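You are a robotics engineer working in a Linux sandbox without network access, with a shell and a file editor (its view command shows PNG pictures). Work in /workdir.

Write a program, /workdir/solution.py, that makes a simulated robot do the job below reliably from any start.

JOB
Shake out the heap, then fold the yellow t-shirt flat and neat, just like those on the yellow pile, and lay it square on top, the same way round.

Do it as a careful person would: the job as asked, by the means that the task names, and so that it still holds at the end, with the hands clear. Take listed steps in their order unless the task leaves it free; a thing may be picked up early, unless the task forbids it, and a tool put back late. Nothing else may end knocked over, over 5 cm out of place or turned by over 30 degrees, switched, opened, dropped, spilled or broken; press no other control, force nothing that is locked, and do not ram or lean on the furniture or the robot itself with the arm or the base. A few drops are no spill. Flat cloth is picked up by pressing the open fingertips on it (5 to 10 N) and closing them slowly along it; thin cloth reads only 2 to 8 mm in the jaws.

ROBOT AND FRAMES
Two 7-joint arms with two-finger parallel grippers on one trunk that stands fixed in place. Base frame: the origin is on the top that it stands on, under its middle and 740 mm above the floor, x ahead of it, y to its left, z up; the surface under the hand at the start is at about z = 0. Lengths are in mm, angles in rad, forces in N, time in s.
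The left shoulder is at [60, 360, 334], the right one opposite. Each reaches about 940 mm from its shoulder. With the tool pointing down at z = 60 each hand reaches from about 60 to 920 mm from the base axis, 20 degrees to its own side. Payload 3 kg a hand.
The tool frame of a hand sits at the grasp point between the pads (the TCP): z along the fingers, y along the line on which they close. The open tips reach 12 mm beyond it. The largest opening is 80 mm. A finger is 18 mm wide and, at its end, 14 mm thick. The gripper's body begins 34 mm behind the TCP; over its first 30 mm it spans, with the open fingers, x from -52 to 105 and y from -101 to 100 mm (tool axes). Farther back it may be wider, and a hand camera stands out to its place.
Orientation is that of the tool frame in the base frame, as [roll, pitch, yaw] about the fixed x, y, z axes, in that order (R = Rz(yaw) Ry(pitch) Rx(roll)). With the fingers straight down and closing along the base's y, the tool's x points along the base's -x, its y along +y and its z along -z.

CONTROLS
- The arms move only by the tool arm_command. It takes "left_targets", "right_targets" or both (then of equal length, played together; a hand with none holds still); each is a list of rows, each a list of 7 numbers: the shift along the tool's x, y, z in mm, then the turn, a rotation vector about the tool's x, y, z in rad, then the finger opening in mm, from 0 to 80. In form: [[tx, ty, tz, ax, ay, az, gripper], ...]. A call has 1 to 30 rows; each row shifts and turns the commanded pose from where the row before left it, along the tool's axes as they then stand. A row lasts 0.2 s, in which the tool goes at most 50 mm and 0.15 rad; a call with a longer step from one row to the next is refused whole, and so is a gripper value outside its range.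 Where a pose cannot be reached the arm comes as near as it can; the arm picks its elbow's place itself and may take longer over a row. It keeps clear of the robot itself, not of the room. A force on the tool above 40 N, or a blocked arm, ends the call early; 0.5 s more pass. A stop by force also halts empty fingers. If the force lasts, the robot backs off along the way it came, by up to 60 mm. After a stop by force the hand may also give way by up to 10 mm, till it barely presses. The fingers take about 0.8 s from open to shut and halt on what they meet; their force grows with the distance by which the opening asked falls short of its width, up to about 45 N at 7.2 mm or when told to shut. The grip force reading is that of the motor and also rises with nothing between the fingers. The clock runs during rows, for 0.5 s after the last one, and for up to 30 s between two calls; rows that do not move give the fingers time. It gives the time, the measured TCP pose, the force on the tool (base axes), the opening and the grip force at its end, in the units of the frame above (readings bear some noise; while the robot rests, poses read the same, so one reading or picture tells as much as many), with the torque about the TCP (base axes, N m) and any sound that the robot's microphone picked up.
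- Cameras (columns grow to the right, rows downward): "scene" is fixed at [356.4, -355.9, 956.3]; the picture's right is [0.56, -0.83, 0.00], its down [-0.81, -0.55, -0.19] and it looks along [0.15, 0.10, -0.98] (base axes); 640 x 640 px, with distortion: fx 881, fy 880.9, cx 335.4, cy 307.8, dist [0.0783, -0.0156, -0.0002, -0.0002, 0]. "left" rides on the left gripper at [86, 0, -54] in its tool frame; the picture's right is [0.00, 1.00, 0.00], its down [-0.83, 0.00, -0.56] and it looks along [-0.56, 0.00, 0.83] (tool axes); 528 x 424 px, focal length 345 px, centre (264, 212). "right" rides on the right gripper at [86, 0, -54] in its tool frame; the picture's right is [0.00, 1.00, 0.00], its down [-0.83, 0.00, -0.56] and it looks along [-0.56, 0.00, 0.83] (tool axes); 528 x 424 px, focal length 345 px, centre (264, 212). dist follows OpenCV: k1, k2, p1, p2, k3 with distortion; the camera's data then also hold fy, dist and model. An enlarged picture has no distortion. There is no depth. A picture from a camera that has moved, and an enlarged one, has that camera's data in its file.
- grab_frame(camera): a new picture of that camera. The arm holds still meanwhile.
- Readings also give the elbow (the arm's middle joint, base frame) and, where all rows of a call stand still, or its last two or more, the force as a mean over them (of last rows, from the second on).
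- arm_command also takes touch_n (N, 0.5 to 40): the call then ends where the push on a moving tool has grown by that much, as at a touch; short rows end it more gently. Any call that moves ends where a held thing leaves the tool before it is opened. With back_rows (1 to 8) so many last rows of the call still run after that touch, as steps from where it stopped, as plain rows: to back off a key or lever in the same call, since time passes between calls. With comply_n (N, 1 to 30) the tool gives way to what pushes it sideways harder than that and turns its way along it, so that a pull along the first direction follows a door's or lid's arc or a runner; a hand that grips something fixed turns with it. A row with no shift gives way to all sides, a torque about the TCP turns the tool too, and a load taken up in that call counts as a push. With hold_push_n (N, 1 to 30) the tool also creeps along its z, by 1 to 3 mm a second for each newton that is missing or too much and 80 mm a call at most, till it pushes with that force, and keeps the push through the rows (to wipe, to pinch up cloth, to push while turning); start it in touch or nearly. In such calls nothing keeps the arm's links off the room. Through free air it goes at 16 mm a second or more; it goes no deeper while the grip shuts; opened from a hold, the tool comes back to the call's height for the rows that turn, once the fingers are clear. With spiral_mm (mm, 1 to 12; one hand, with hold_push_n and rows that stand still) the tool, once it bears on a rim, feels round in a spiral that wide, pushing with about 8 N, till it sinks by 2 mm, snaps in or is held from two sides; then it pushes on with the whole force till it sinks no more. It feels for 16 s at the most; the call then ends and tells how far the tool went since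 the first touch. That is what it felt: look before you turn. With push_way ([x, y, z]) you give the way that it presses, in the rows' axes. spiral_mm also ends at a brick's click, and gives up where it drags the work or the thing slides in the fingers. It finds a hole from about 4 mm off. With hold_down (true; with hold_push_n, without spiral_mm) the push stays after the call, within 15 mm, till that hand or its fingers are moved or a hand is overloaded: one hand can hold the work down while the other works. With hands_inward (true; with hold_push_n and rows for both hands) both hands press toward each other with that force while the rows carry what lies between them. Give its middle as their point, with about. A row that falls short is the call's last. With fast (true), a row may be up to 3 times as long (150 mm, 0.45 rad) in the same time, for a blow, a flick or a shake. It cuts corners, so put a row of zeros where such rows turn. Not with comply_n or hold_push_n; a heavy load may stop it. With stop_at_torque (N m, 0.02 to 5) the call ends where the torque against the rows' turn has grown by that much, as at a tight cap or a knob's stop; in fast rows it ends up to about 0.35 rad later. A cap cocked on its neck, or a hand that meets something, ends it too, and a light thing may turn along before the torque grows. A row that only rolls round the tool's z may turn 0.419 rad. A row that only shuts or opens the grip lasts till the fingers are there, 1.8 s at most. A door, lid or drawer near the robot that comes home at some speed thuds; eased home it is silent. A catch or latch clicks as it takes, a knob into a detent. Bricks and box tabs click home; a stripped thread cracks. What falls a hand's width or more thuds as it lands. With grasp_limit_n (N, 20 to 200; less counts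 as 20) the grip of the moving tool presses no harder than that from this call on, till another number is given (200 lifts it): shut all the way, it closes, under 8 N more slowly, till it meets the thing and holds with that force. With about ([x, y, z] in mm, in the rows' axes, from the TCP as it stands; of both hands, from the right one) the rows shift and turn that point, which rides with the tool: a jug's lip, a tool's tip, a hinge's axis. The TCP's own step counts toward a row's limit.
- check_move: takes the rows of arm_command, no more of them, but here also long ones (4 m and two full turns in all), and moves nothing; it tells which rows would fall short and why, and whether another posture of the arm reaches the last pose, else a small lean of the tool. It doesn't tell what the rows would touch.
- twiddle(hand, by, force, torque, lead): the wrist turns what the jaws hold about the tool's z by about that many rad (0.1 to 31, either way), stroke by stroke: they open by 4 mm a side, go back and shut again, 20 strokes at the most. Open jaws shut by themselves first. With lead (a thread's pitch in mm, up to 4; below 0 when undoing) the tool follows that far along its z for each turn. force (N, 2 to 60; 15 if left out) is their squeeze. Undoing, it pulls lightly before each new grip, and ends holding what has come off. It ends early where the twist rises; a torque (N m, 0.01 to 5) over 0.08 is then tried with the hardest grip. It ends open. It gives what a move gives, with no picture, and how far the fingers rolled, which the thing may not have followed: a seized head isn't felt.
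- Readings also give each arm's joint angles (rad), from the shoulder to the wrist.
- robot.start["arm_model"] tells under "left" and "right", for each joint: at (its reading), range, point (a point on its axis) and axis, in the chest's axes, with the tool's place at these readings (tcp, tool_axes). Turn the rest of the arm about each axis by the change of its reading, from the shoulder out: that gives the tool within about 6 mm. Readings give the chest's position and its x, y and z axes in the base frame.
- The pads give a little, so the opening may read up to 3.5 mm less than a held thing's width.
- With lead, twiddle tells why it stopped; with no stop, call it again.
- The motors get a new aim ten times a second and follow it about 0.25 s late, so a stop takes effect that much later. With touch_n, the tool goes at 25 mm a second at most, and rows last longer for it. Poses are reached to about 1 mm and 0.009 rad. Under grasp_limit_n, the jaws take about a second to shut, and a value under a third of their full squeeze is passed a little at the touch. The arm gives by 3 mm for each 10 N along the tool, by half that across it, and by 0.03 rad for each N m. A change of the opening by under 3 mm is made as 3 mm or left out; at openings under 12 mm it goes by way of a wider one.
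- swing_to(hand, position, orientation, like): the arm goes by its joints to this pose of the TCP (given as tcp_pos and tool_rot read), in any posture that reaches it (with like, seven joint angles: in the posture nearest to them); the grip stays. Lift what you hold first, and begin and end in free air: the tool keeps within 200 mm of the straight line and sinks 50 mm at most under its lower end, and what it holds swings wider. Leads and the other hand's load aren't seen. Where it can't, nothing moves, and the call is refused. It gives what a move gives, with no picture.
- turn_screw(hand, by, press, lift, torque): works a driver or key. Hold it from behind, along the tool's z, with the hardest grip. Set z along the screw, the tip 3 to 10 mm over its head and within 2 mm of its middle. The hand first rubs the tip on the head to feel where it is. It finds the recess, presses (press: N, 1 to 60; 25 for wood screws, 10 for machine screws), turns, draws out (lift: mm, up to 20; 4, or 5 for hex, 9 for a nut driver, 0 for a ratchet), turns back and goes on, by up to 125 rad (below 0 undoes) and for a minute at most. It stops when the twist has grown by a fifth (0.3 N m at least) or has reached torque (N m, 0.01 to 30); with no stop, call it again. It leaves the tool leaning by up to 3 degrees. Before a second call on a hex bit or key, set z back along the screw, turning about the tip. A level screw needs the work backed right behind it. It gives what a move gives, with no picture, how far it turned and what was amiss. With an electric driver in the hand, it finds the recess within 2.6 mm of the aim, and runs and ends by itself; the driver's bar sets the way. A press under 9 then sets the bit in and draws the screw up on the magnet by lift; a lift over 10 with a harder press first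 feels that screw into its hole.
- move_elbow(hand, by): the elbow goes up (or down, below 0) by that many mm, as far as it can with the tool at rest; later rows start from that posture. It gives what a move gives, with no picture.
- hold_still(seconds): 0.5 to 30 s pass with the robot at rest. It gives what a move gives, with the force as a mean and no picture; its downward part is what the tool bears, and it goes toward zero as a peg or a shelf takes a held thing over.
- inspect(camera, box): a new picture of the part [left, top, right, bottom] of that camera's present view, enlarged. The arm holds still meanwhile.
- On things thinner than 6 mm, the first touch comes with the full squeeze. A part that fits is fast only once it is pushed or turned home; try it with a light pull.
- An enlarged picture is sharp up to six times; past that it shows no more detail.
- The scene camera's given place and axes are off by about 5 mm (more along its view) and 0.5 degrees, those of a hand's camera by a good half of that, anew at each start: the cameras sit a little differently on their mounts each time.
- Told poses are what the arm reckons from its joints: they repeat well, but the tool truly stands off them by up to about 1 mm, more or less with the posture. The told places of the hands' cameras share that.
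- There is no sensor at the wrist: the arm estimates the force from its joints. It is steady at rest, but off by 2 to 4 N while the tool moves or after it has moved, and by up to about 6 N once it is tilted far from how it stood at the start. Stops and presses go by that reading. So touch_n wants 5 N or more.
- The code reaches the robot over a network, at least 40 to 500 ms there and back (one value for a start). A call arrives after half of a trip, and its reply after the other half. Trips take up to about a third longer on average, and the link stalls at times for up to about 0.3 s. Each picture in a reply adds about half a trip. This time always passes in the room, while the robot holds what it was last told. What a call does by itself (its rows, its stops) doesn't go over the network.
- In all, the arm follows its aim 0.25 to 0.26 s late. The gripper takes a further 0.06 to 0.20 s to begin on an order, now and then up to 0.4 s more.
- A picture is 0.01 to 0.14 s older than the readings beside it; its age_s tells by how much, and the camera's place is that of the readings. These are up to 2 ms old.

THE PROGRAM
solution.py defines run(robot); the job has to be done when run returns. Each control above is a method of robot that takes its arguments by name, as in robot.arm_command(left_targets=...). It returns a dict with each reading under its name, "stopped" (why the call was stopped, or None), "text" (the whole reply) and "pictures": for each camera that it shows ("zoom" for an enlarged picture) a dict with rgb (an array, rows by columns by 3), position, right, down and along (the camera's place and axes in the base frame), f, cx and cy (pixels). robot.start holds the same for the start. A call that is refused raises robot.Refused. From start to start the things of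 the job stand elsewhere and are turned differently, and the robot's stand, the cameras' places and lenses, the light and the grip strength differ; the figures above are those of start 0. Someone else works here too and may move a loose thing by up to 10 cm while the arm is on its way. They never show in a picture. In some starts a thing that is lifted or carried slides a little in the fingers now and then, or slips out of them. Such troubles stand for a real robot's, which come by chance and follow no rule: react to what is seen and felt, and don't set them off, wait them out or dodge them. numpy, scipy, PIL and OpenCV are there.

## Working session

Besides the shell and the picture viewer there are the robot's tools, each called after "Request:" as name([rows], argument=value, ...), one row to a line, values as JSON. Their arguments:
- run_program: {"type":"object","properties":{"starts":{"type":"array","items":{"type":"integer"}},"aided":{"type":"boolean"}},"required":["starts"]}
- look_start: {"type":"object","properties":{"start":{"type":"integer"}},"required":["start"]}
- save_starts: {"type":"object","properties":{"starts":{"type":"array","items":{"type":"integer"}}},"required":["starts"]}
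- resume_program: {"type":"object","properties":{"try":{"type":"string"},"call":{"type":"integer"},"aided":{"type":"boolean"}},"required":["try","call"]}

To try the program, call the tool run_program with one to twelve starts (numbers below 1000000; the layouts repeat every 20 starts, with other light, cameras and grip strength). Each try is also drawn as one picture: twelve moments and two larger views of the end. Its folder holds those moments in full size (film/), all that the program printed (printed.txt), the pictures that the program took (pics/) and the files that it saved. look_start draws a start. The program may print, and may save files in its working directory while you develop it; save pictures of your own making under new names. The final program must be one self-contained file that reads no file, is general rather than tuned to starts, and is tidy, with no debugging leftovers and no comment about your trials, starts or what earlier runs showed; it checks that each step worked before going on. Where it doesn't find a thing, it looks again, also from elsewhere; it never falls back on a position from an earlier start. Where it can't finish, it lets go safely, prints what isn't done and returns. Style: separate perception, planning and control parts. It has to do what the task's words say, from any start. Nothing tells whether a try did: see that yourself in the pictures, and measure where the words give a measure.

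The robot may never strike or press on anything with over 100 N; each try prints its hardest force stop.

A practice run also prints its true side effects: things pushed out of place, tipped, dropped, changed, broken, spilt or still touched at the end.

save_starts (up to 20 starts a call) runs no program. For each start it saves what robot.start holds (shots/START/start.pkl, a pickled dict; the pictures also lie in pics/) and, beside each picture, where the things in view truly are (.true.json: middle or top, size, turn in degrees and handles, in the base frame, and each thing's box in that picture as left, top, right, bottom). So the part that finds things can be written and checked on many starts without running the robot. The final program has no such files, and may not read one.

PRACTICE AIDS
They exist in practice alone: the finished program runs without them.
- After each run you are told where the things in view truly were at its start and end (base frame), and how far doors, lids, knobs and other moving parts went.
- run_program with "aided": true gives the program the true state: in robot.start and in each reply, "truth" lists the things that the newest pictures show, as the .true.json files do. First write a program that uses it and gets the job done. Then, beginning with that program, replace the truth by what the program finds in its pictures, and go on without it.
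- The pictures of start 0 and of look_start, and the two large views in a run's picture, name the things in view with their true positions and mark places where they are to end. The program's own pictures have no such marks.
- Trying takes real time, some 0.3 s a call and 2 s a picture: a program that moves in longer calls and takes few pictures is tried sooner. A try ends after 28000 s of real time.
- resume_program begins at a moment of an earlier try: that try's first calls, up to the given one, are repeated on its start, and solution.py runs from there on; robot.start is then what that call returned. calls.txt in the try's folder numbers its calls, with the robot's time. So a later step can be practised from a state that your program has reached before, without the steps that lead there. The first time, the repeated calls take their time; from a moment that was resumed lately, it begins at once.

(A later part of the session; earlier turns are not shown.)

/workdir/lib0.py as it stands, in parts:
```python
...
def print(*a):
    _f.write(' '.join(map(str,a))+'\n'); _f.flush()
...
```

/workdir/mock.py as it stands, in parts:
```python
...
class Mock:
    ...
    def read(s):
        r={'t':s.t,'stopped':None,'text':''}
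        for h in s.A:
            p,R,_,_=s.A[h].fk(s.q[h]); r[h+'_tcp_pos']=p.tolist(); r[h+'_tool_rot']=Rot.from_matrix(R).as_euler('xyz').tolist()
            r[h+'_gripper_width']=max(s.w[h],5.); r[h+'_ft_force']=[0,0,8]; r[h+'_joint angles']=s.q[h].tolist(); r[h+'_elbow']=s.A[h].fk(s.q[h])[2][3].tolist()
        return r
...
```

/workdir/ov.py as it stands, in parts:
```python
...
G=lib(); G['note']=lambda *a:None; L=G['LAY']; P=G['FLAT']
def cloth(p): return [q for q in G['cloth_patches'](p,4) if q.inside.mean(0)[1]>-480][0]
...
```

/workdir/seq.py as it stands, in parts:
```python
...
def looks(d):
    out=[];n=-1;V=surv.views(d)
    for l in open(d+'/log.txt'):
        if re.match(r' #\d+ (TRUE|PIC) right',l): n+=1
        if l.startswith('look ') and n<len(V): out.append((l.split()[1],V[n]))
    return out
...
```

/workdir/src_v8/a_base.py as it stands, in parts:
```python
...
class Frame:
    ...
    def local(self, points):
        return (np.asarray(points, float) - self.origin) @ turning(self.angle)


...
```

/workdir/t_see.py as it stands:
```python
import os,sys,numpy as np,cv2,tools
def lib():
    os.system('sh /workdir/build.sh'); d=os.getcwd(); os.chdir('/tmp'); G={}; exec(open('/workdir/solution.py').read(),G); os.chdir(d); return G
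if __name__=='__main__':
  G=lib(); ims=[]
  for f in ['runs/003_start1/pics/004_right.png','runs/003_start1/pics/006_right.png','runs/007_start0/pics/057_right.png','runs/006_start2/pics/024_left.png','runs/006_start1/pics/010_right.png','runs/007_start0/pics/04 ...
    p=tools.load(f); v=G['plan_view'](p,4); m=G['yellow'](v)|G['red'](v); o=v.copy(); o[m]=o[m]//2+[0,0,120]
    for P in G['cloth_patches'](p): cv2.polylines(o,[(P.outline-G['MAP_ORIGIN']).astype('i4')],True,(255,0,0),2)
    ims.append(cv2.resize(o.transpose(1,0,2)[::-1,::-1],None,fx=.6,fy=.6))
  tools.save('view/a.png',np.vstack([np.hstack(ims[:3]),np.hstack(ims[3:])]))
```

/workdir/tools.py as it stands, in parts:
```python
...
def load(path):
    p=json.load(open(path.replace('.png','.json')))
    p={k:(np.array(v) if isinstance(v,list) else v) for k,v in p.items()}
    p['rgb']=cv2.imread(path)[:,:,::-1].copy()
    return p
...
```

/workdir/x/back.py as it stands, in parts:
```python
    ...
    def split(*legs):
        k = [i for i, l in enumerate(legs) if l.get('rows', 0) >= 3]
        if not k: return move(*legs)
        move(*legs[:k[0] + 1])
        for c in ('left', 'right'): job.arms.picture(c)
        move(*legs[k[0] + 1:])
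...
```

```bash
cd /workdir; grep -v '  plan' runs/028_start42/log.txt | cut -c1-260; ls runs/028_start42/pics/*.png
```

```text
14:46:13
 #1 t=309.5/5  l[478 230 421] w80.0 F[-1, -1, 0] q3=-0.1 e[23 379 658] r[248 -549 380] w79.8 F[0, 1, 2] q3=-0.1 e[-48 -331 641] 
 #2 TRUE right [[445 -226 2.00] [502 -335 2.00] [420 -241 23] [443 -323 11.00]] [495 -244 2.00] 0.29 39 box [[273 -285 19.00] [349 -424 31] [535 -335 7.00] [445 -175 8.00]]
pile [[[247 -580] 6.96 0.95]]
 #3 t=312.7/10  r[432 -241 500] w79.8 F[-1, 1, 1] q3=0.3 e[95 -339 658] 
 #4 TRUE right [[445 -226 2.00] [502 -335 2.00] [420 -241 23] [443 -323 11.00]] [495 -244 2.00] 0.29 39 box [[273 -285 19.00] [349 -424 31] [535 -335 7.00] [445 -175 8.00]]
look turned 43013
packet [405 -308] 28 size 238 191 out 10.86 full 0.94
flower [8.27 8.35] 6.11
carry plan 0.80 -19 [318 -358 23 -62 21 9.00] [429 -560 300 -90 19.78 -20] [162 -593 71 -83 21 0.00] [1 0 0] [0.78 0.00 0.00]
grips {right:[318 -358 23 -62 21 9.00]}
 #5 t=317.6/20  r[319 -361 28] w59.8 F[-1, 1, 3] q3=0.2 e[197 -375 630] 
 #6 t=319.3/34 PUSH r[319 -358 23] w59.8 F[-2, 0, 3] q3=0.2 e[205 -376 626] 
 #7 t=320.9/44 PUSH r[319 -357 20] w59.5 F[-2, 1, 10] q3=0.2 e[208 -376 625] 
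 #8 t=323.4/62 PUSH r[319 -356 18.30] w3.6 F[-1, -1, 9] q3=0.3 e[212 -377 623] 
 #9 t=330.0/114  r[374 -566 237] w3.5 F[1, 1, 0] q3=-0.3 e[83 -394 658] 
 #10 t=333.4/143  r[162 -592 70] w3.5 F[-2, 0, 3] q3=-0.7 e[85 -433 651] 
 #11 t=335.5/157  r[137 -596 165] w25.5 F[-1, 0, 2] q3=-0.6 e[-16.00 -361 652] 
 #12 t=338.4/160  r[250 -550 380] w80.0 F[-1, 1, 2] q3=-0.2 e[-55 -349 640] 
 #13 TRUE right [[332 -530 47] [311 -607 56] [303 -529 70] [289 -613 64]] [367 -565 41] 0.28 81 box [[143 -510 54] [160 -670 72] [364 -662 55] [350 -484 52]]
 #14 t=340.0/163  r[341 -550 381] w80.0 F[-1, 0, 2] q3=-0.2 e[29 -371 659] 
 #15 TRUE right [[332 -530 47] [311 -607 56] [303 -529 70] [289 -613 64]] [367 -565 41] 0.28 81 box [[143 -510 54] [160 -670 72] [364 -662 55] [350 -484 52]]
stereo
 #16 t=347.2/200  r[252 -548 68] w80.0 F[-2, 1, 6] q3=-0.6 e[146 -430 641] 
 #17 t=352.4/232  r[281 -517 111] w80.0 F[-2, 0, 3] q3=-0.8 e[73 -419 655] 
 #18 t=355.4/235  r[248 -549 380] w80.0 F[1, 0, 2] q3=-0.5 e[-79 -401 627] 
 #19 TRUE right [[330 -530 44] [314 -609 48] [302 -529 63] [292 -614 54]] [367 -563 41] 0.28 73 box [[142 -510 51] [153 -675 60] [366 -662 56] [347 -481 51]]
 #20 t=357.0/239  r[340 -550 380] w80.0 F[1, 0, 2] q3=-0.5 e[16.20 -403 655] 
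 #21 TRUE right [[330 -530 44] [314 -609 48] [302 -529 63] [292 -614 54]] [367 -563 41] 0.28 73 box [[142 -510 51] [153 -675 60] [366 -662 56] [347 -481 51]]
stereo
 #22 t=359.1/241  r[430 -240 500] w80.0 F[0, 1, 2] q3=-0.1 e[98 -355 658] 
 #23 TRUE right [[330 -530 44] [314 -609 48] [302 -529 63] [292 -614 54]] [367 -563 41] 0.28 73 box [[142 -510 51] [153 -675 60] [366 -662 56] [347 -481 51]]
 #24 t=361.9/245  r[249 -549 380] w80.0 F[0, 0, 2] q3=-0.5 e[-80 -408 625] 
 #25 TRUE right [[330 -530 44] [314 -609 48] [302 -529 63] [292 -614 54]] [367 -563 41] 0.28 73 box [[142 -510 51] [153 -675 60] [366 -662 56] [347 -481 51]]
look stacked
stacked [0.04 -6.38] -2.45
runs/028_start42/pics/135_right.png
runs/028_start42/pics/137_right.png
runs/028_start42/pics/148_right.png
runs/028_start42/pics/150_right.png
runs/028_start42/pics/155_right.png
runs/028_start42/pics/157_right.png
runs/028_start42/pics/159_right.png
runs/028_start42/pics/161_right.png
```

```bash
cd /workdir; python3 hm.py 028_start42:148,150 028_start42:155,157
```

```text
(no output)
```

View /workdir/view/a.png

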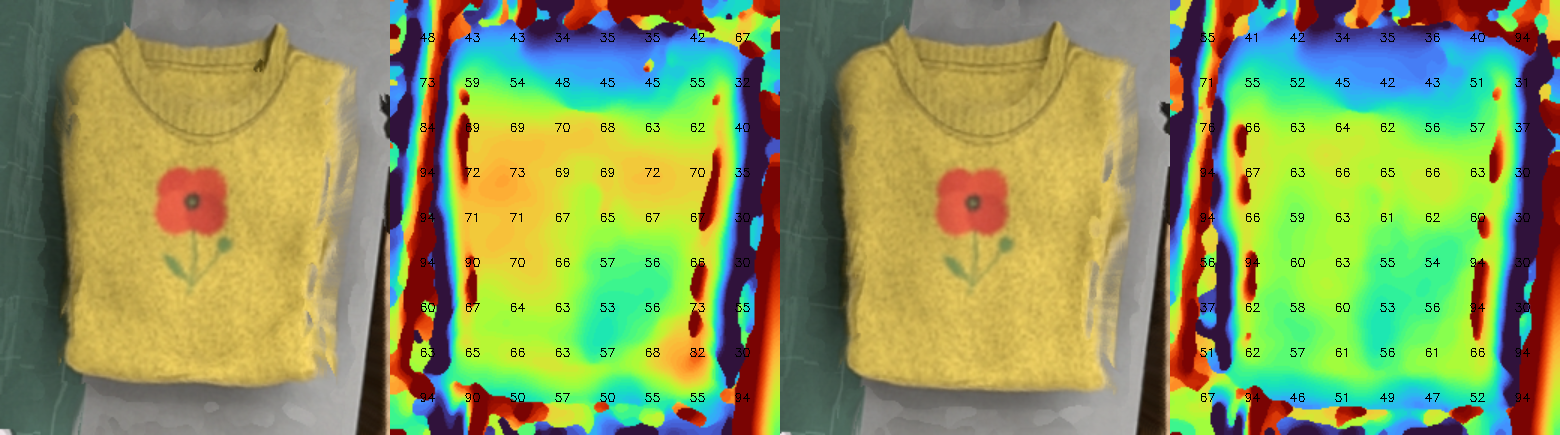

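View /workdir/runs/028_start42/film.png

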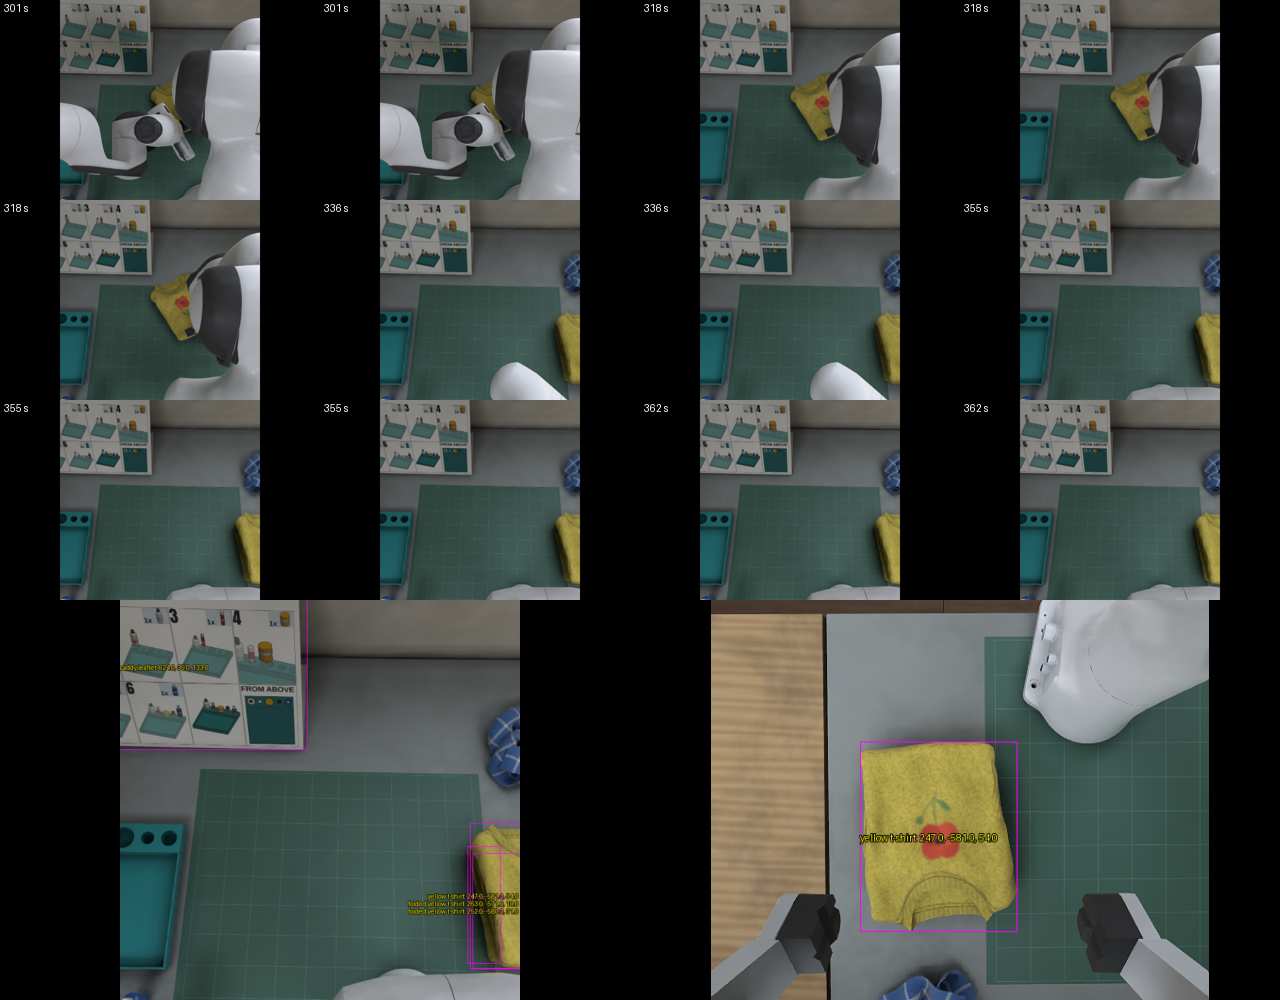

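```bash
cd /workdir; cat summ.py; for k in 40 41 42 43 44 45 46 47 48 49 50 51; do echo "== $k"; python3 - <<E
import re
t=0; out=[]
for l in open('runs/020_start$k/log.txt'):
    m=re.match(r' #\d+ t=([\d.]+)',l)
    if m: t=float(m[1])
    if l.startswith('STEP'): out.append('%s@%d'%(l.split()[1].replace('stretch_out','S').replace('open_out','O').replace('fold_sides','F').replace('shake_out','H'),t))
    if l.startswith('length'): out.append('L'+l.split()[1])
    if l.startswith('SETBACK'): out.append('!!'+l[8:48].strip())
    if l.startswith('flaws'): out.append('('+l.split()[1][0]+' '+l.split()[-1]+')')
    if l.startswith('diag'): out.append('q'+l.split()[-2]+'/'+l.split()[-1])
print(' '.join(out))
E
done
```

```text
import sys,re,glob
run=sys.argv[1]; ks=sys.argv[2:] or sorted((d.split('start')[-1] for d in glob.glob(f'runs/{run}_start*')),key=int)
for k in ks:
    out=[]
    for l in open(f'runs/{run}_start{k}/log.txt'):
        w=l.split()
        if l.startswith('look'): out.append({'heap':'H','cone':'c','diag':'d','line':'L','strip':'S','packet':'P','turned':'T','stacked':'X'}.get(w[1],w[1]))
        elif l.startswith('fit'): out[-1]+=w[-1][2:]
        elif l.startswith('flaws'): out[-1]+='/%.1f'%float(w[-1])
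        elif l.startswith('neckline'): out[-1]+='u' if int(w[1])>57 or int(w[3])>100 else ''
        elif l.startswith('packet'): out[-1]+='(%s x %s o%s f%s)'%(w[5],w[6],w[8],w[10])
        elif l.startswith('stacked'): out[-1]+=''.join(x+' ' for x in w[1:])
        elif l.startswith('SETBACK'): out.append('!<'+' '.join(w[1:])[:52]+'>')
        elif l.startswith('EXC'): out.append('EXC')
    print(k+':',' '.join(out))
== 40
begin@0 H@5 S@30 L410 S@51 L380 S@73 L369 S@95 L463 O@121 q0.33/0.47 q0.89/0.87 S@148 L481 O@172 q0.86/0.86 F@213 (F 4.13) F@251 (T 1.09) F@293 (F 0.68) F@333 (T 0.80) fold_in_half@361 turn_face_up@394 stack@432 !!the packet is not neat begin@450 H@455 S@481 L482 O@510 q0.30/0.00 q0.30/0.73
== 41
begin@0 H@6 S@38 L443 S@59 L483 O@85 q0.44/0.60 q0.29/0.00 S@109 L473 O@134 q0.50/0.28 q0.58/0.45 S@159 L489 O@182 q0.85/0.89 F@215 (F 6.01) F@261 (T 0.86) fold_in_half@286 turn_face_up@314 stack@350 !!the packet is not neat begin@369 H@373 S@400 L502 O@427 q0.86/0.91 F@472 (T 3.17) F@509 (F 0.98)
== 42
begin@0 H@5 S@32 L487 O@54 q0.35/0.47 q0.78/0.69 S@80 L497 O@103 q0.91/0.92 F@140 (F 2.18) F@181 (T 0.67) fold_in_half@205 turn_face_up@233 stack@272 inspect@304 !!the packet's front does not show begin@313 H@319 lift_off_pile@327 S@352 L277 S@374 L437 S@395 L470 O@420 q0.46/0.05 q0.65/0.50 S@445 L458 O@467 q0.80/0.94 F@509 !!the shirt does not lie flat begin@519
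== 43
begin@0 H@7 S@31 L434 S@58 L451 S@80 L460 O@107 q0.39/0.34 q0.36/0.57 S@133 L505 O@163 q0.70/0.80 F@204 (F 7.73) F@239 (T 2.50) F@270 (F 0.97) F@304 (T 0.72) fold_in_half@328 !!no room for the arms begin@343 H@348 S@370 L488 O@393 q0.45/0.76 q0.27/0.60 S@423 L469 O@451 q0.62/0.90 F@488 !!the shirt's edge is not where it should begin@500 H@505
== 44
begin@0 H@5 S@32 L424 S@63 L498 O@86 q0.37/0.28 q0.56/0.88 S@114 L431 S@136 L479 O@161 q0.70/0.86 F@198 (F 2.12) F@237 (T 0.89) fold_in_half@261 !!the left hand fell short begin@282 H@288 S@316 L492 O@342 q0.74/0.71 F@380 (F 1.70) F@414 (T 4.19) F@449 (F 5.63) F@486 (T 9.47)
== 45
begin@0 H@5 S@29 L456 O@56 q0.37/0.60 q0.75/0.83 S@81 L513 O@105 q0.82/0.80 F@140 (F 4.12) F@179 (T 0.61) fold_in_half@202 turn_face_up@238 stack@280 !!the packet is not neat begin@298 H@303 S@330 L433 S@351 L416 S@383 L493 O@413 q0.46/0.02 q0.60/0.41 S@442 L472 O@472 q0.79/0.87 F@511 (T 2.69)
== 46
begin@0 H@5 S@28 L478 O@52 q0.34/0.45 q0.68/0.82 S@77 L475 O@106 q0.33/0.00 q0.22/0.00 S@138 L474 O@162 q0.72/0.96 F@200 (T 4.19) F@239 (F 0.71) F@268 (T 0.90) fold_in_half@292 !!stopped in row 16 (left hand): the arm w begin@314 H@322 S@344 L477 O@367 q0.36/0.37 q0.46/0.82 S@391 L459 O@419 q0.48/0.75 q0.39/0.68 S@446 L453 S@468 L425 S@491 L382 S@512 L431
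== 47
begin@0 H@5 S@28 L439 S@56 L495 O@88 q0.87/0.86 F@126 (T 4.74) F@158 (F 1.00) F@193 (T 1.16) F@224 (F 1.11) F@259 (T 1.41) F@299 (F 1.34) F@330 (T 1.45) F@366 (F 1.14) S@393 L469 O@416 q0.35/0.22 q0.24/0.00 S@445 L449 S@467 L521 O@495 q0.37/0.51 q0.89/0.79
== 48
begin@0 H@7 S@35 L461 O@64 q0.34/0.43 q0.82/0.84 S@90 L453 S@116 L470 O@147 q0.38/0.45 q0.62/0.83 S@172 L514 O@201 q0.70/0.87 F@247 (F 3.85) F@292 (T 0.93) fold_in_half@320 !!the sides are not folded straight begin@333 H@338 S@360 L442 S@381 L436 S@404 L374 S@426 L416 S@452 L426 S@480 L492 O@508 q0.44/0.43 q0.38/0.39
== 49
begin@0 H@6 S@36 L457 O@64 q0.33/0.41 q0.90/0.77 S@90 L507 O@123 q0.68/0.85 F@167 (T 4.52) F@207 (F 0.93) F@246 (T 0.98) fold_in_half@277 !!the sides are not folded straight begin@292 H@298 S@321 L457 O@345 q0.32/0.00 q0.50/0.73 S@374 L451 S@401 L463 O@426 q0.25/0.59 q0.50/0.43 S@456 L482 O@484 q0.83/0.78
== 50
begin@0 H@5 S@32 L494 O@64 q0.35/0.29 q0.85/0.81 S@88 L482 O@114 q0.60/0.84 q0.40/0.61 S@147 L486 O@176 q0.45/0.03 q0.60/0.60 S@201 L468 O@225 q0.38/0.01 q0.61/0.54 S@252 L474 O@275 q0.45/0.78 q0.43/0.64 S@304 L500 O@328 q0.66/0.93 F@358 (F 3.63) F@401 (T 0.86) fold_in_half@422 !!stopped in row 14 (left hand): the arm w begin@455 H@467 S@491 L268 S@511 L290
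== 51
begin@0 H@5 S@27 L479 O@56 q0.34/0.44 q0.83/0.83 S@81 L496 O@107 q0.80/0.82 F@143 (F 2.97) F@184 (T 1.93) F@219 (F 1.73) F@253 (T 4.45) F@289 !!the shirt does not lie flat begin@299 H@304 S@326 L489 O@354 q0.53/0.32 q0.61/0.47 S@380 L460 O@406 q0.50/0.77 q0.45/0.78 S@428 L457 O@451 q0.53/0.70 q0.43/0.68 S@476 L477 O@513 q0.49/0.85 q0.46/0.63
```

```bash
cd /workdir; python3 ov.py 6 2.4 020:50,51:diag 020:46:diag; cp view/a.png view/b.png; python3 ov.py 6 2.4 020:41,43,45,48,49:diag
```

```text
(no output)
```

View /workdir/view/b.png

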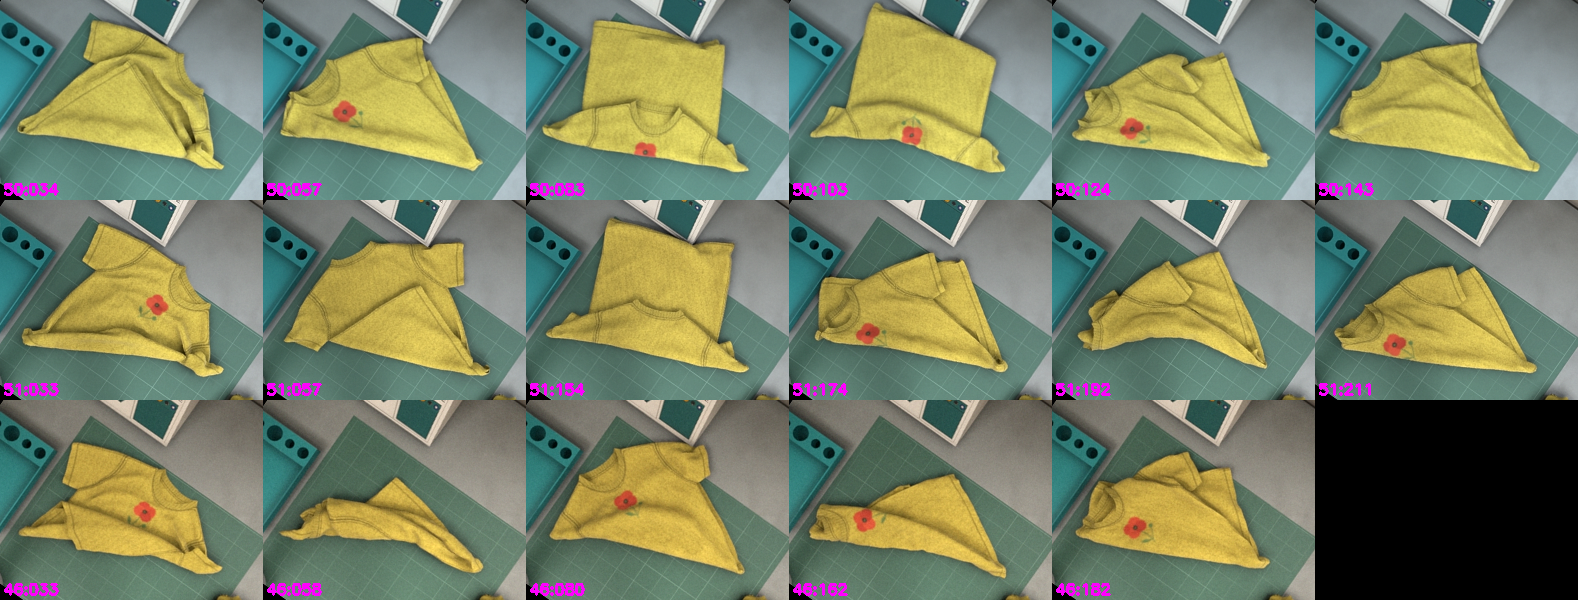

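View /workdir/view/a.png

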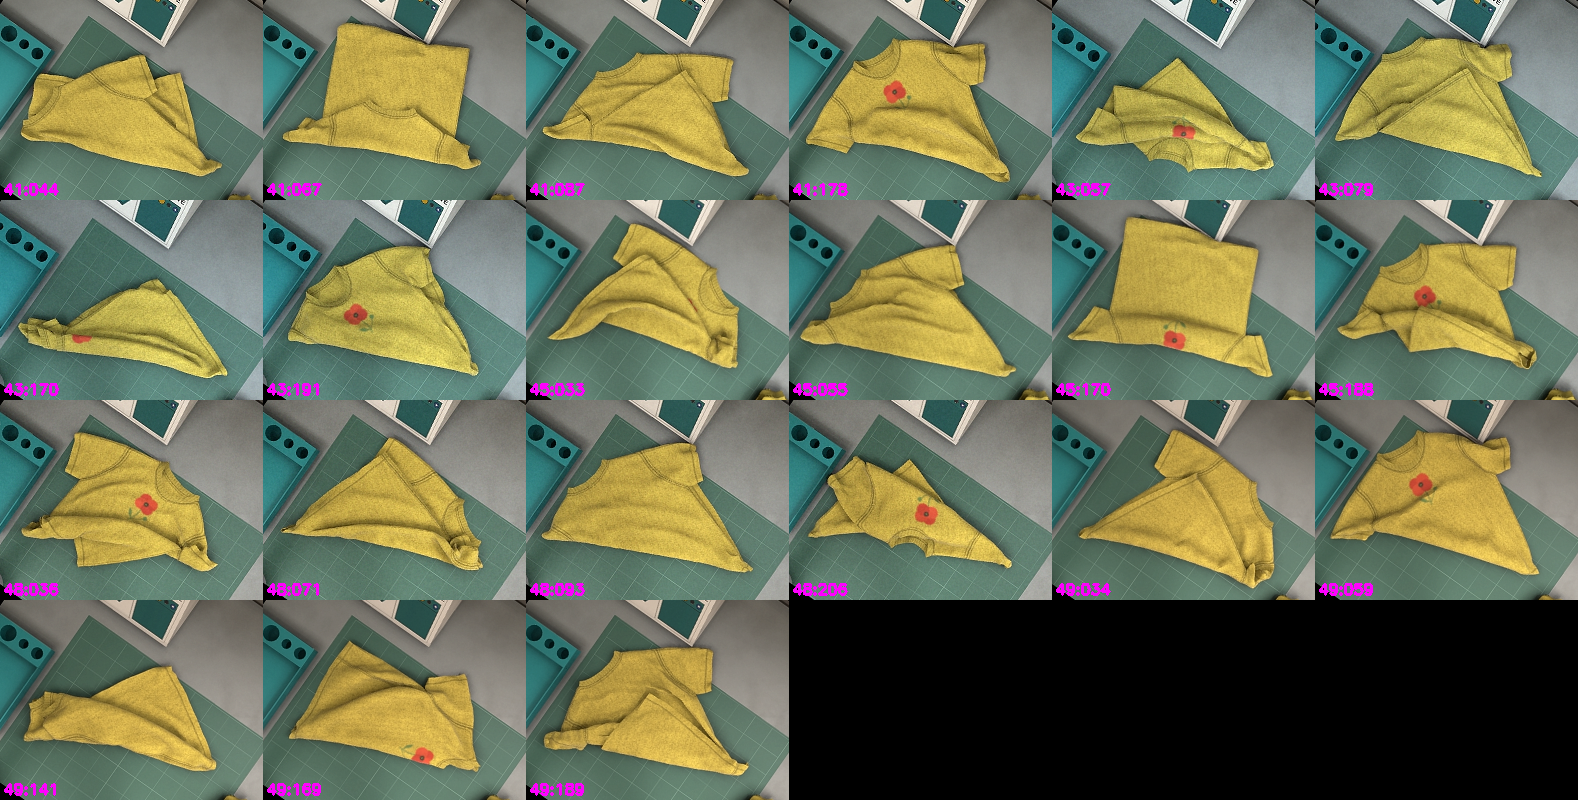

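```bash
cd /workdir; grep -h '^flaws' runs/020_start{47,51,44,40,43}/log.txt; python3 ov.py 7 2.45 020:47,51,44,40:line
```

```text
flaws True [0.29 0.92 0.39 0.48 4.74 0.34] 4.74
flaws False [0.41 1.11 0.37 0.26 0.63 0.61] 1.00
flaws True [0.55 1.44 0.66 0.34 1.21 0.43] 1.16
flaws False [0.51 1.51 0.75 0.28 1.18 1.29] 1.11
flaws True [0.39 2.09 0.73 0.68 0.80 1.01] 1.41
flaws False [0.71 1.35 1.03 0.59 0.23 2.15] 1.34
flaws True [1.14 1.78 0.69 0.46 1.32 2.49] 1.45
flaws False [0.73 2.10 0.56 0.50 0.69 2.07] 1.14
flaws False [2.33 0.25 2.97 0.44 0.61 0.26] 2.97
flaws True [1.09 1.52 2.16 0.48 0.98 1.63] 1.93
flaws False [1.46 1.00 0.50 0.90 2.15 1.03] 1.73
flaws True [3.59 0.43 6.06 0.22 5.73 0.75] 4.45
flaws False [2.12 0.37 1.13 1.26 1.51 0.43] 2.12
flaws True [0.66 1.00 0.49 0.42 0.42 0.35] 0.89
flaws False [0.98 0.33 0.96 0.50 1.70 0.68] 1.70
flaws True [3.39 0.35 4.69 0.62 1.91 0.46] 4.19
flaws False [1.24 1.05 0.40 1.53 6.98 0.56] 5.63
flaws True [3.53 0.32 1.19 0.30 12.88 0.91] 9.47
flaws False [0.32 0.66 0.40 0.55 4.13 0.11] 4.13
flaws True [0.61 1.22 0.08 0.33 0.51 0.24] 1.09
flaws False [0.43 0.84 0.44 0.38 0.31 0.34] 0.68
flaws True [0.28 1.09 0.37 0.45 0.57 0.18] 0.80
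flaws False [4.08 0.21 7.73 0.44 1.25 1.50] 7.73
flaws True [1.02 0.37 0.29 1.86 2.80 0.41] 2.50
flaws False [0.38 0.29 0.30 0.34 1.20 0.22] 0.97
flaws True [0.54 0.47 0.69 0.13 0.99 0.36] 0.72
```

View /workdir/view/a.png

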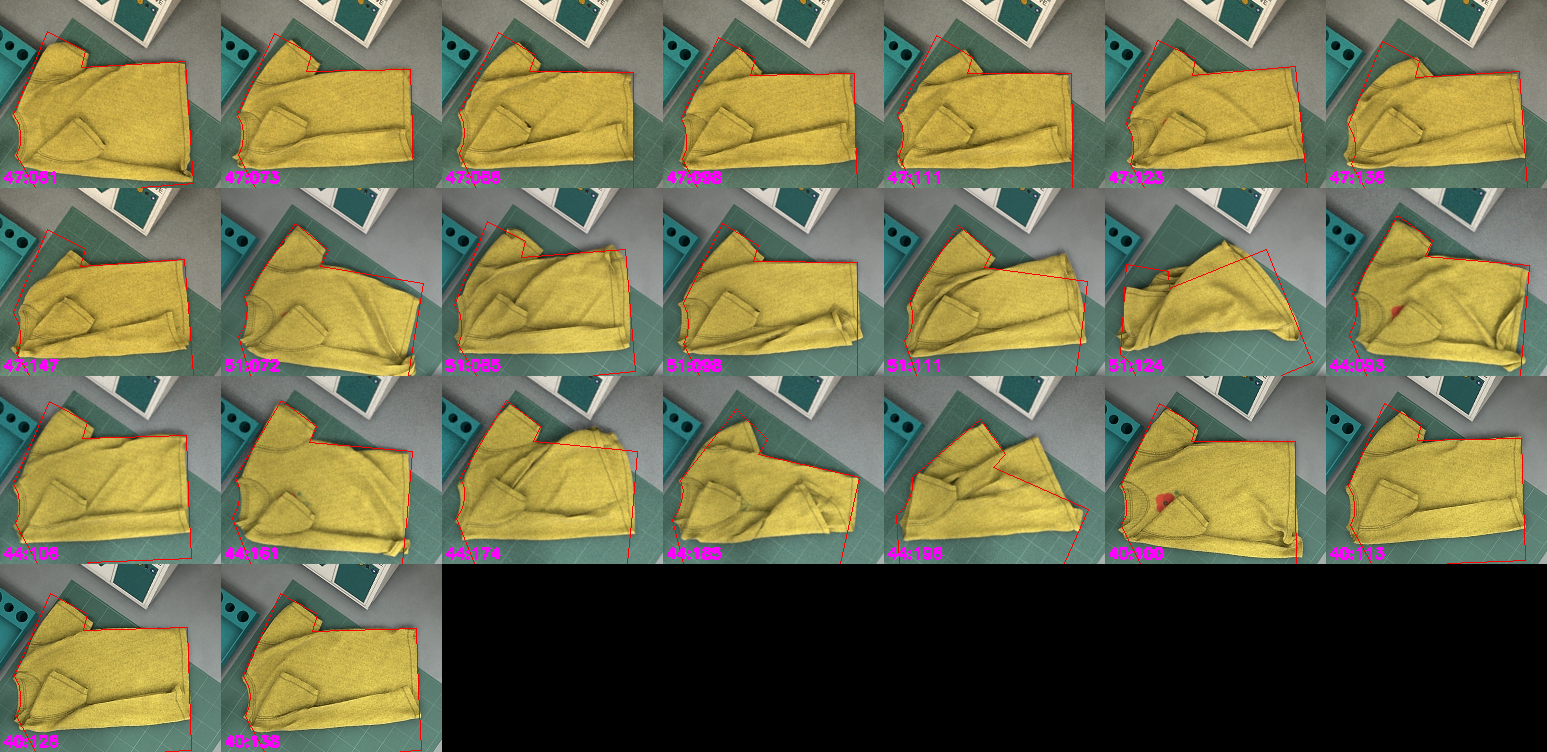

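```bash
cd /workdir; for k in 40 41 42 43 44 45 46 47 48 49 50 51; do python3 - <<E
import re
L=open('runs/020_start$k/log.txt').read().split('\n'); out=[]; piles=[]
for i,l in enumerate(L):
    if l.startswith('look line') or l.startswith('look diag'):
        m=re.search(r'\] ([01]\.\d+) [\d.]+ box',L[i-1]); out.append(l[5]+(m[1] if m else '?'))
    if l.startswith('pile'): piles.append(l[5:])
print($k,' '.join(out),piles)
E
done
```

```text
40 d0.55 d0.57 l0.81 l0.71 l0.70 l0.70 d0.41 ['[[[191 -584] -6.25 0.96]]', '[[[191 -583] -6.32 0.96]]', '[[[190 -584] -6.42 0.96]]']
41 d0.56 d0.66 d0.57 l0.61 l0.69 d0.66 l0.76 l0.71 ['[[[235 -600] 3.84 0.96]]', '[[[236 -600] 3.89 0.96] [[369 -293] 14.38 0.50]]', '[[[235 -600] 3.90 0.96] [[368 -293] 14.36 0.49]]']
42 d0.61 d0.60 l0.70 l0.74 d0.65 d0.54 l0.39 ['[[[247 -580] 6.79 0.95]]', '[[[247 -580] 6.65 0.95] [[386 -272] 27 0.33]]', '[]', '[]', '[[[248 -580] 7.08 0.95]]']
43 d0.45 d0.64 l0.61 l0.68 l0.70 l0.72 d0.40 d0.56 l0.71 ['[[[216 -596] 0.20 0.96]]', '[[[216 -596] 0.34 0.97]]', '[[[216 -596] 0.27 0.96]]']
44 d0.48 d0.61 l0.70 l0.72 d0.61 l0.74 l0.72 l0.59 l0.57 ['[[[113 -557] 11.61 0.96]]', '[[[113 -556] 11.95 0.95]]']
45 d0.53 d0.56 l0.79 l0.71 d0.69 d0.57 l0.74 ['[[[248 -593] -0.30 0.96]]', '[[[248 -593] -0.13 0.96]]', '[[[248 -593] -0.42 0.96]]']
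46 d0.54 d0.29 d0.58 l0.76 l0.69 l0.68 d0.39 d0.53 ['[[[218 -580] 3.26 0.96]]', '[[[218 -580] 3.13 0.96]]']
47 d0.68 l0.78 l0.69 l0.67 l0.65 l0.65 l0.65 l0.63 l0.60 d0.40 d0.60 ['[[[187 -580] -10.04 0.97]]']
48 d0.59 d0.50 d0.58 l0.78 l0.73 d0.41 ['[[[110 -585] 3.19 0.95]]', '[[[110 -585] 3.08 0.95]]']
49 d0.58 d0.65 l0.77 l0.73 l0.71 d0.43 d0.55 d0.58 ['[[[214 -571] -8.49 0.96]]', '[[[214 -571] -8.37 0.96]]']
50 d0.60 d0.58 d0.69 d0.66 d0.53 d0.55 l0.78 l0.72 ['[[[138 -581] -0.37 0.95]]', '[[[138 -581] -0.03 0.95]]']
51 d0.62 d0.67 l0.70 l0.70 l0.67 l0.65 l0.48 d0.68 d0.56 d0.47 d0.50 ['[[[226 -594] -3.43 0.95]]', '[[[226 -595] -3.50 0.95]]']
```

```bash
cd /workdir; for k in 40 41 42 43 44 45 46 48 49 50; do grep -B8 -h '^STEP fold_in_half' runs/020_start$k/log.txt >/dev/null; python3 - <<E
L=open('runs/020_start$k/log.txt').read().split('\n')
for i,l in enumerate(L):
    if l.startswith('edge'): e=l
    if l.startswith('far fold'): f=l
    if l.startswith('look strip'): print($k,e.split(' body')[0],'|',f[9:],'|',L[i+1])
E
done; python3 ov.py 5 1.7 020:40,41,42,43,44,45,46,48,49,50:strip
```

```text
40 edge [76 82 84 85 88 89 90 91] | {left:[318 -230] right:[20 -139]} {left:231 right:57} | packet [323 -199] 127 size 423 164 out 15.74 full 1.01
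41 edge [81 84 86 86 85 84 84 82] | {left:[318 -230] right:[28 -142]} {left:218 right:75} | packet [329 -208] 131 size 426 190 out 7.73 full 0.97
42 edge [88 93 96 97 98 97 97 97] | {left:[318 -230] right:[14.11 -142]} {left:246 right:91} | packet [309 -192] 127 size 429 174 out 7.46 full 0.98
43 edge [74 78 81 86 89 93 97 100] | {left:[318 -230] right:[23 -135]} {left:240 right:40} | packet [307 -202] 125 size 430 173 out 16.45 full 1.00
44 edge [90 93 95 97 99 99 98 98] | {left:[318 -230] right:[18.30 -136]} {left:248 right:78} | packet [311 -181] 129 size 425 178 out 8.90 full 0.99
45 edge [86 89 90 92 93 94 95 97] | {left:[318 -230] right:[13.04 -138]} {left:241 right:73} | packet [318 -201] 130 size 433 180 out 8.45 full 0.97
46 edge [69 73 77 80 83 85 85 86] | {left:[318 -230] right:[19.99 -139]} {left:221 right:42} | packet [323 -203] 128 size 430 189 out 6.41 full 0.96
48 edge [87 91 92 95 98 100 102 102] | {left:[318 -230] right:[21 -145]} {left:251 right:87} | packet [314 -188] 129 size 431 158 out 9.58 full 1.00
49 edge [80 86 90 94 99 102 106 111] | {left:[318 -230] right:[22 -139]} {left:260 right:61} | packet [309 -186] 125 size 433 160 out 15.01 full 1.01
50 edge [87 92 95 94 95 96 95 93] | {left:[318 -230] right:[6.06 -141]} {left:241 right:87} | packet [325 -204] 129 size 435 186 out 10.55 full 0.97
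```

View /workdir/view/a.png

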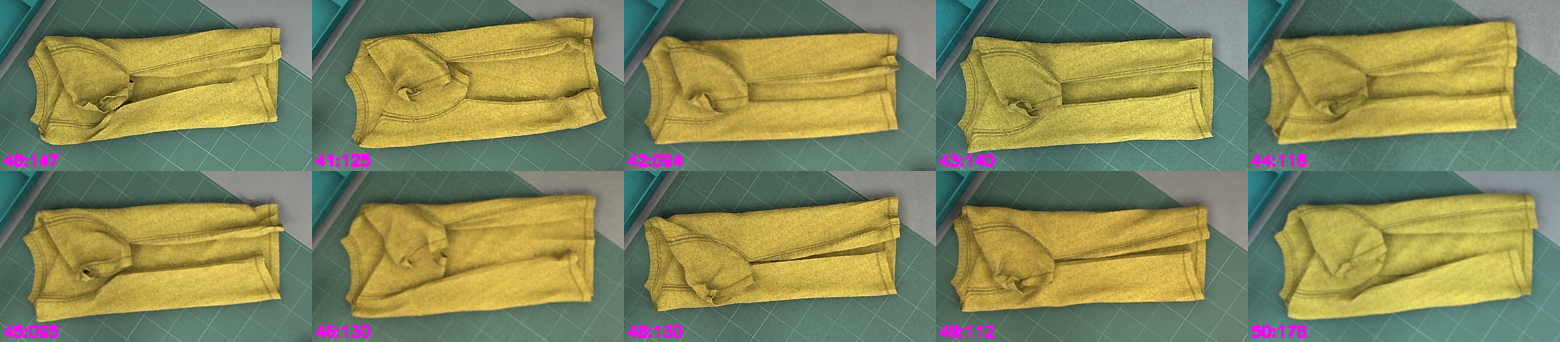

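```bash
cd /workdir; cat > t_w.py <<'E'
import sys,numpy as np,tools,seq
from ov import G,cloth,L,P
run=sys.argv[1]
for k in sys.argv[2].split(','):
    fs=seq.looks(f'runs/{run}_start{k}')
    for i,(n,f) in enumerate(fs):
        if n=='strip':
            lay=G['Lay'](cloth(tools.load(fs[i-1][1])),L); sh=lay.shirt; c=cloth(tools.load(f))
            A=range(30,381,50)
            near=np.array([G['outermost'](sh,c,(0,1),a-5,a+5)[1] for a in A]); far=np.array([G['outermost'](sh,c,(0,-1),a-5,a+5)[1] for a in A])
            near0=np.array([G['outermost'](sh,lay.shirt.patch,(0,1),a-5,a+5)[1] for a in A])
            want=lay.fold(np.array(A))-2*G['SIDE_FOLD'](np.array(A))
            print(k,'off',sh.local(sh.origin+lay.sleeve_off).round(),'near moved',(near-near0).round().astype(int),'far-want',(far-want).round().astype(int),'width',(near-far).round().astype(int))
E
python3 t_w.py 020 40,41,42,43,44,45,46,48,49,50
```

```text
40 off [ 33. -21.] near moved [-25 -26 -28 -27 -26 -22 -18 -15] far-want [-19 -17 -15  -9  -6  -5  -9 -12] width [162 166 165 162 163 169 178 186]
41 off [ 16. -12.] near moved [-5 -6 -5 -6 -6 -6 -5 -5] far-want [-22 -21 -19 -16 -13  -9  -8  -5] width [185 189 193 192 191 188 191 189]
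42 off [ 22. -15.] near moved [-12 -13 -13 -14 -15 -14 -14 -14] far-want [-11 -13 -11  -8  -5  -3   0  -8] width [167 174 176 176 175 174 173 183]
43 off [ 14. -10.] near moved [-10 -11 -12 -10  -9  -7  -6  -3] far-want [-12  -9  -6  -2   0   3   1  -5] width [174 172 171 173 173 176 183 193]
44 off [ 31. -17.] near moved [-16 -19 -20 -22 -21 -20 -17 -15] far-want [-31 -27 -23 -18 -13 -10  -9  -4] width [183 182 181 178 177 176 179 178]
45 off [ 18. -17.] near moved [-16 -16 -14 -13 -12 -11  -8  -4] far-want [-10 -14 -14 -13 -10  -5  -5  -3] width [164 174 178 180 181 180 185 190]
46 off [ 26. -17.] near moved [-12 -16 -15 -12 -14 -13 -10 -10] far-want [-26 -24 -23 -22 -17 -14 -15 -17] width [183 183 187 191 187 188 193 196]
48 off [ 32. -20.] near moved [-23 -24 -26 -27 -28 -28 -25 -23] far-want [-18 -12  -8  -4   0   4   2   4] width [166 163 159 157 157 155 163 162]
49 off [ 26. -18.] near moved [-25 -27 -28 -29 -26 -25 -22 -21] far-want [-17 -12 -11  -6  -5  -4  -6 -10] width [163 160 161 157 163 165 172 181]
50 off [ 24. -20.] near moved [-16 -17 -16 -15 -12 -11  -8  -6] far-want [-23 -25 -23 -19 -14 -10 -11 -13] width [174 182 187 185 186 186 191 195]
```

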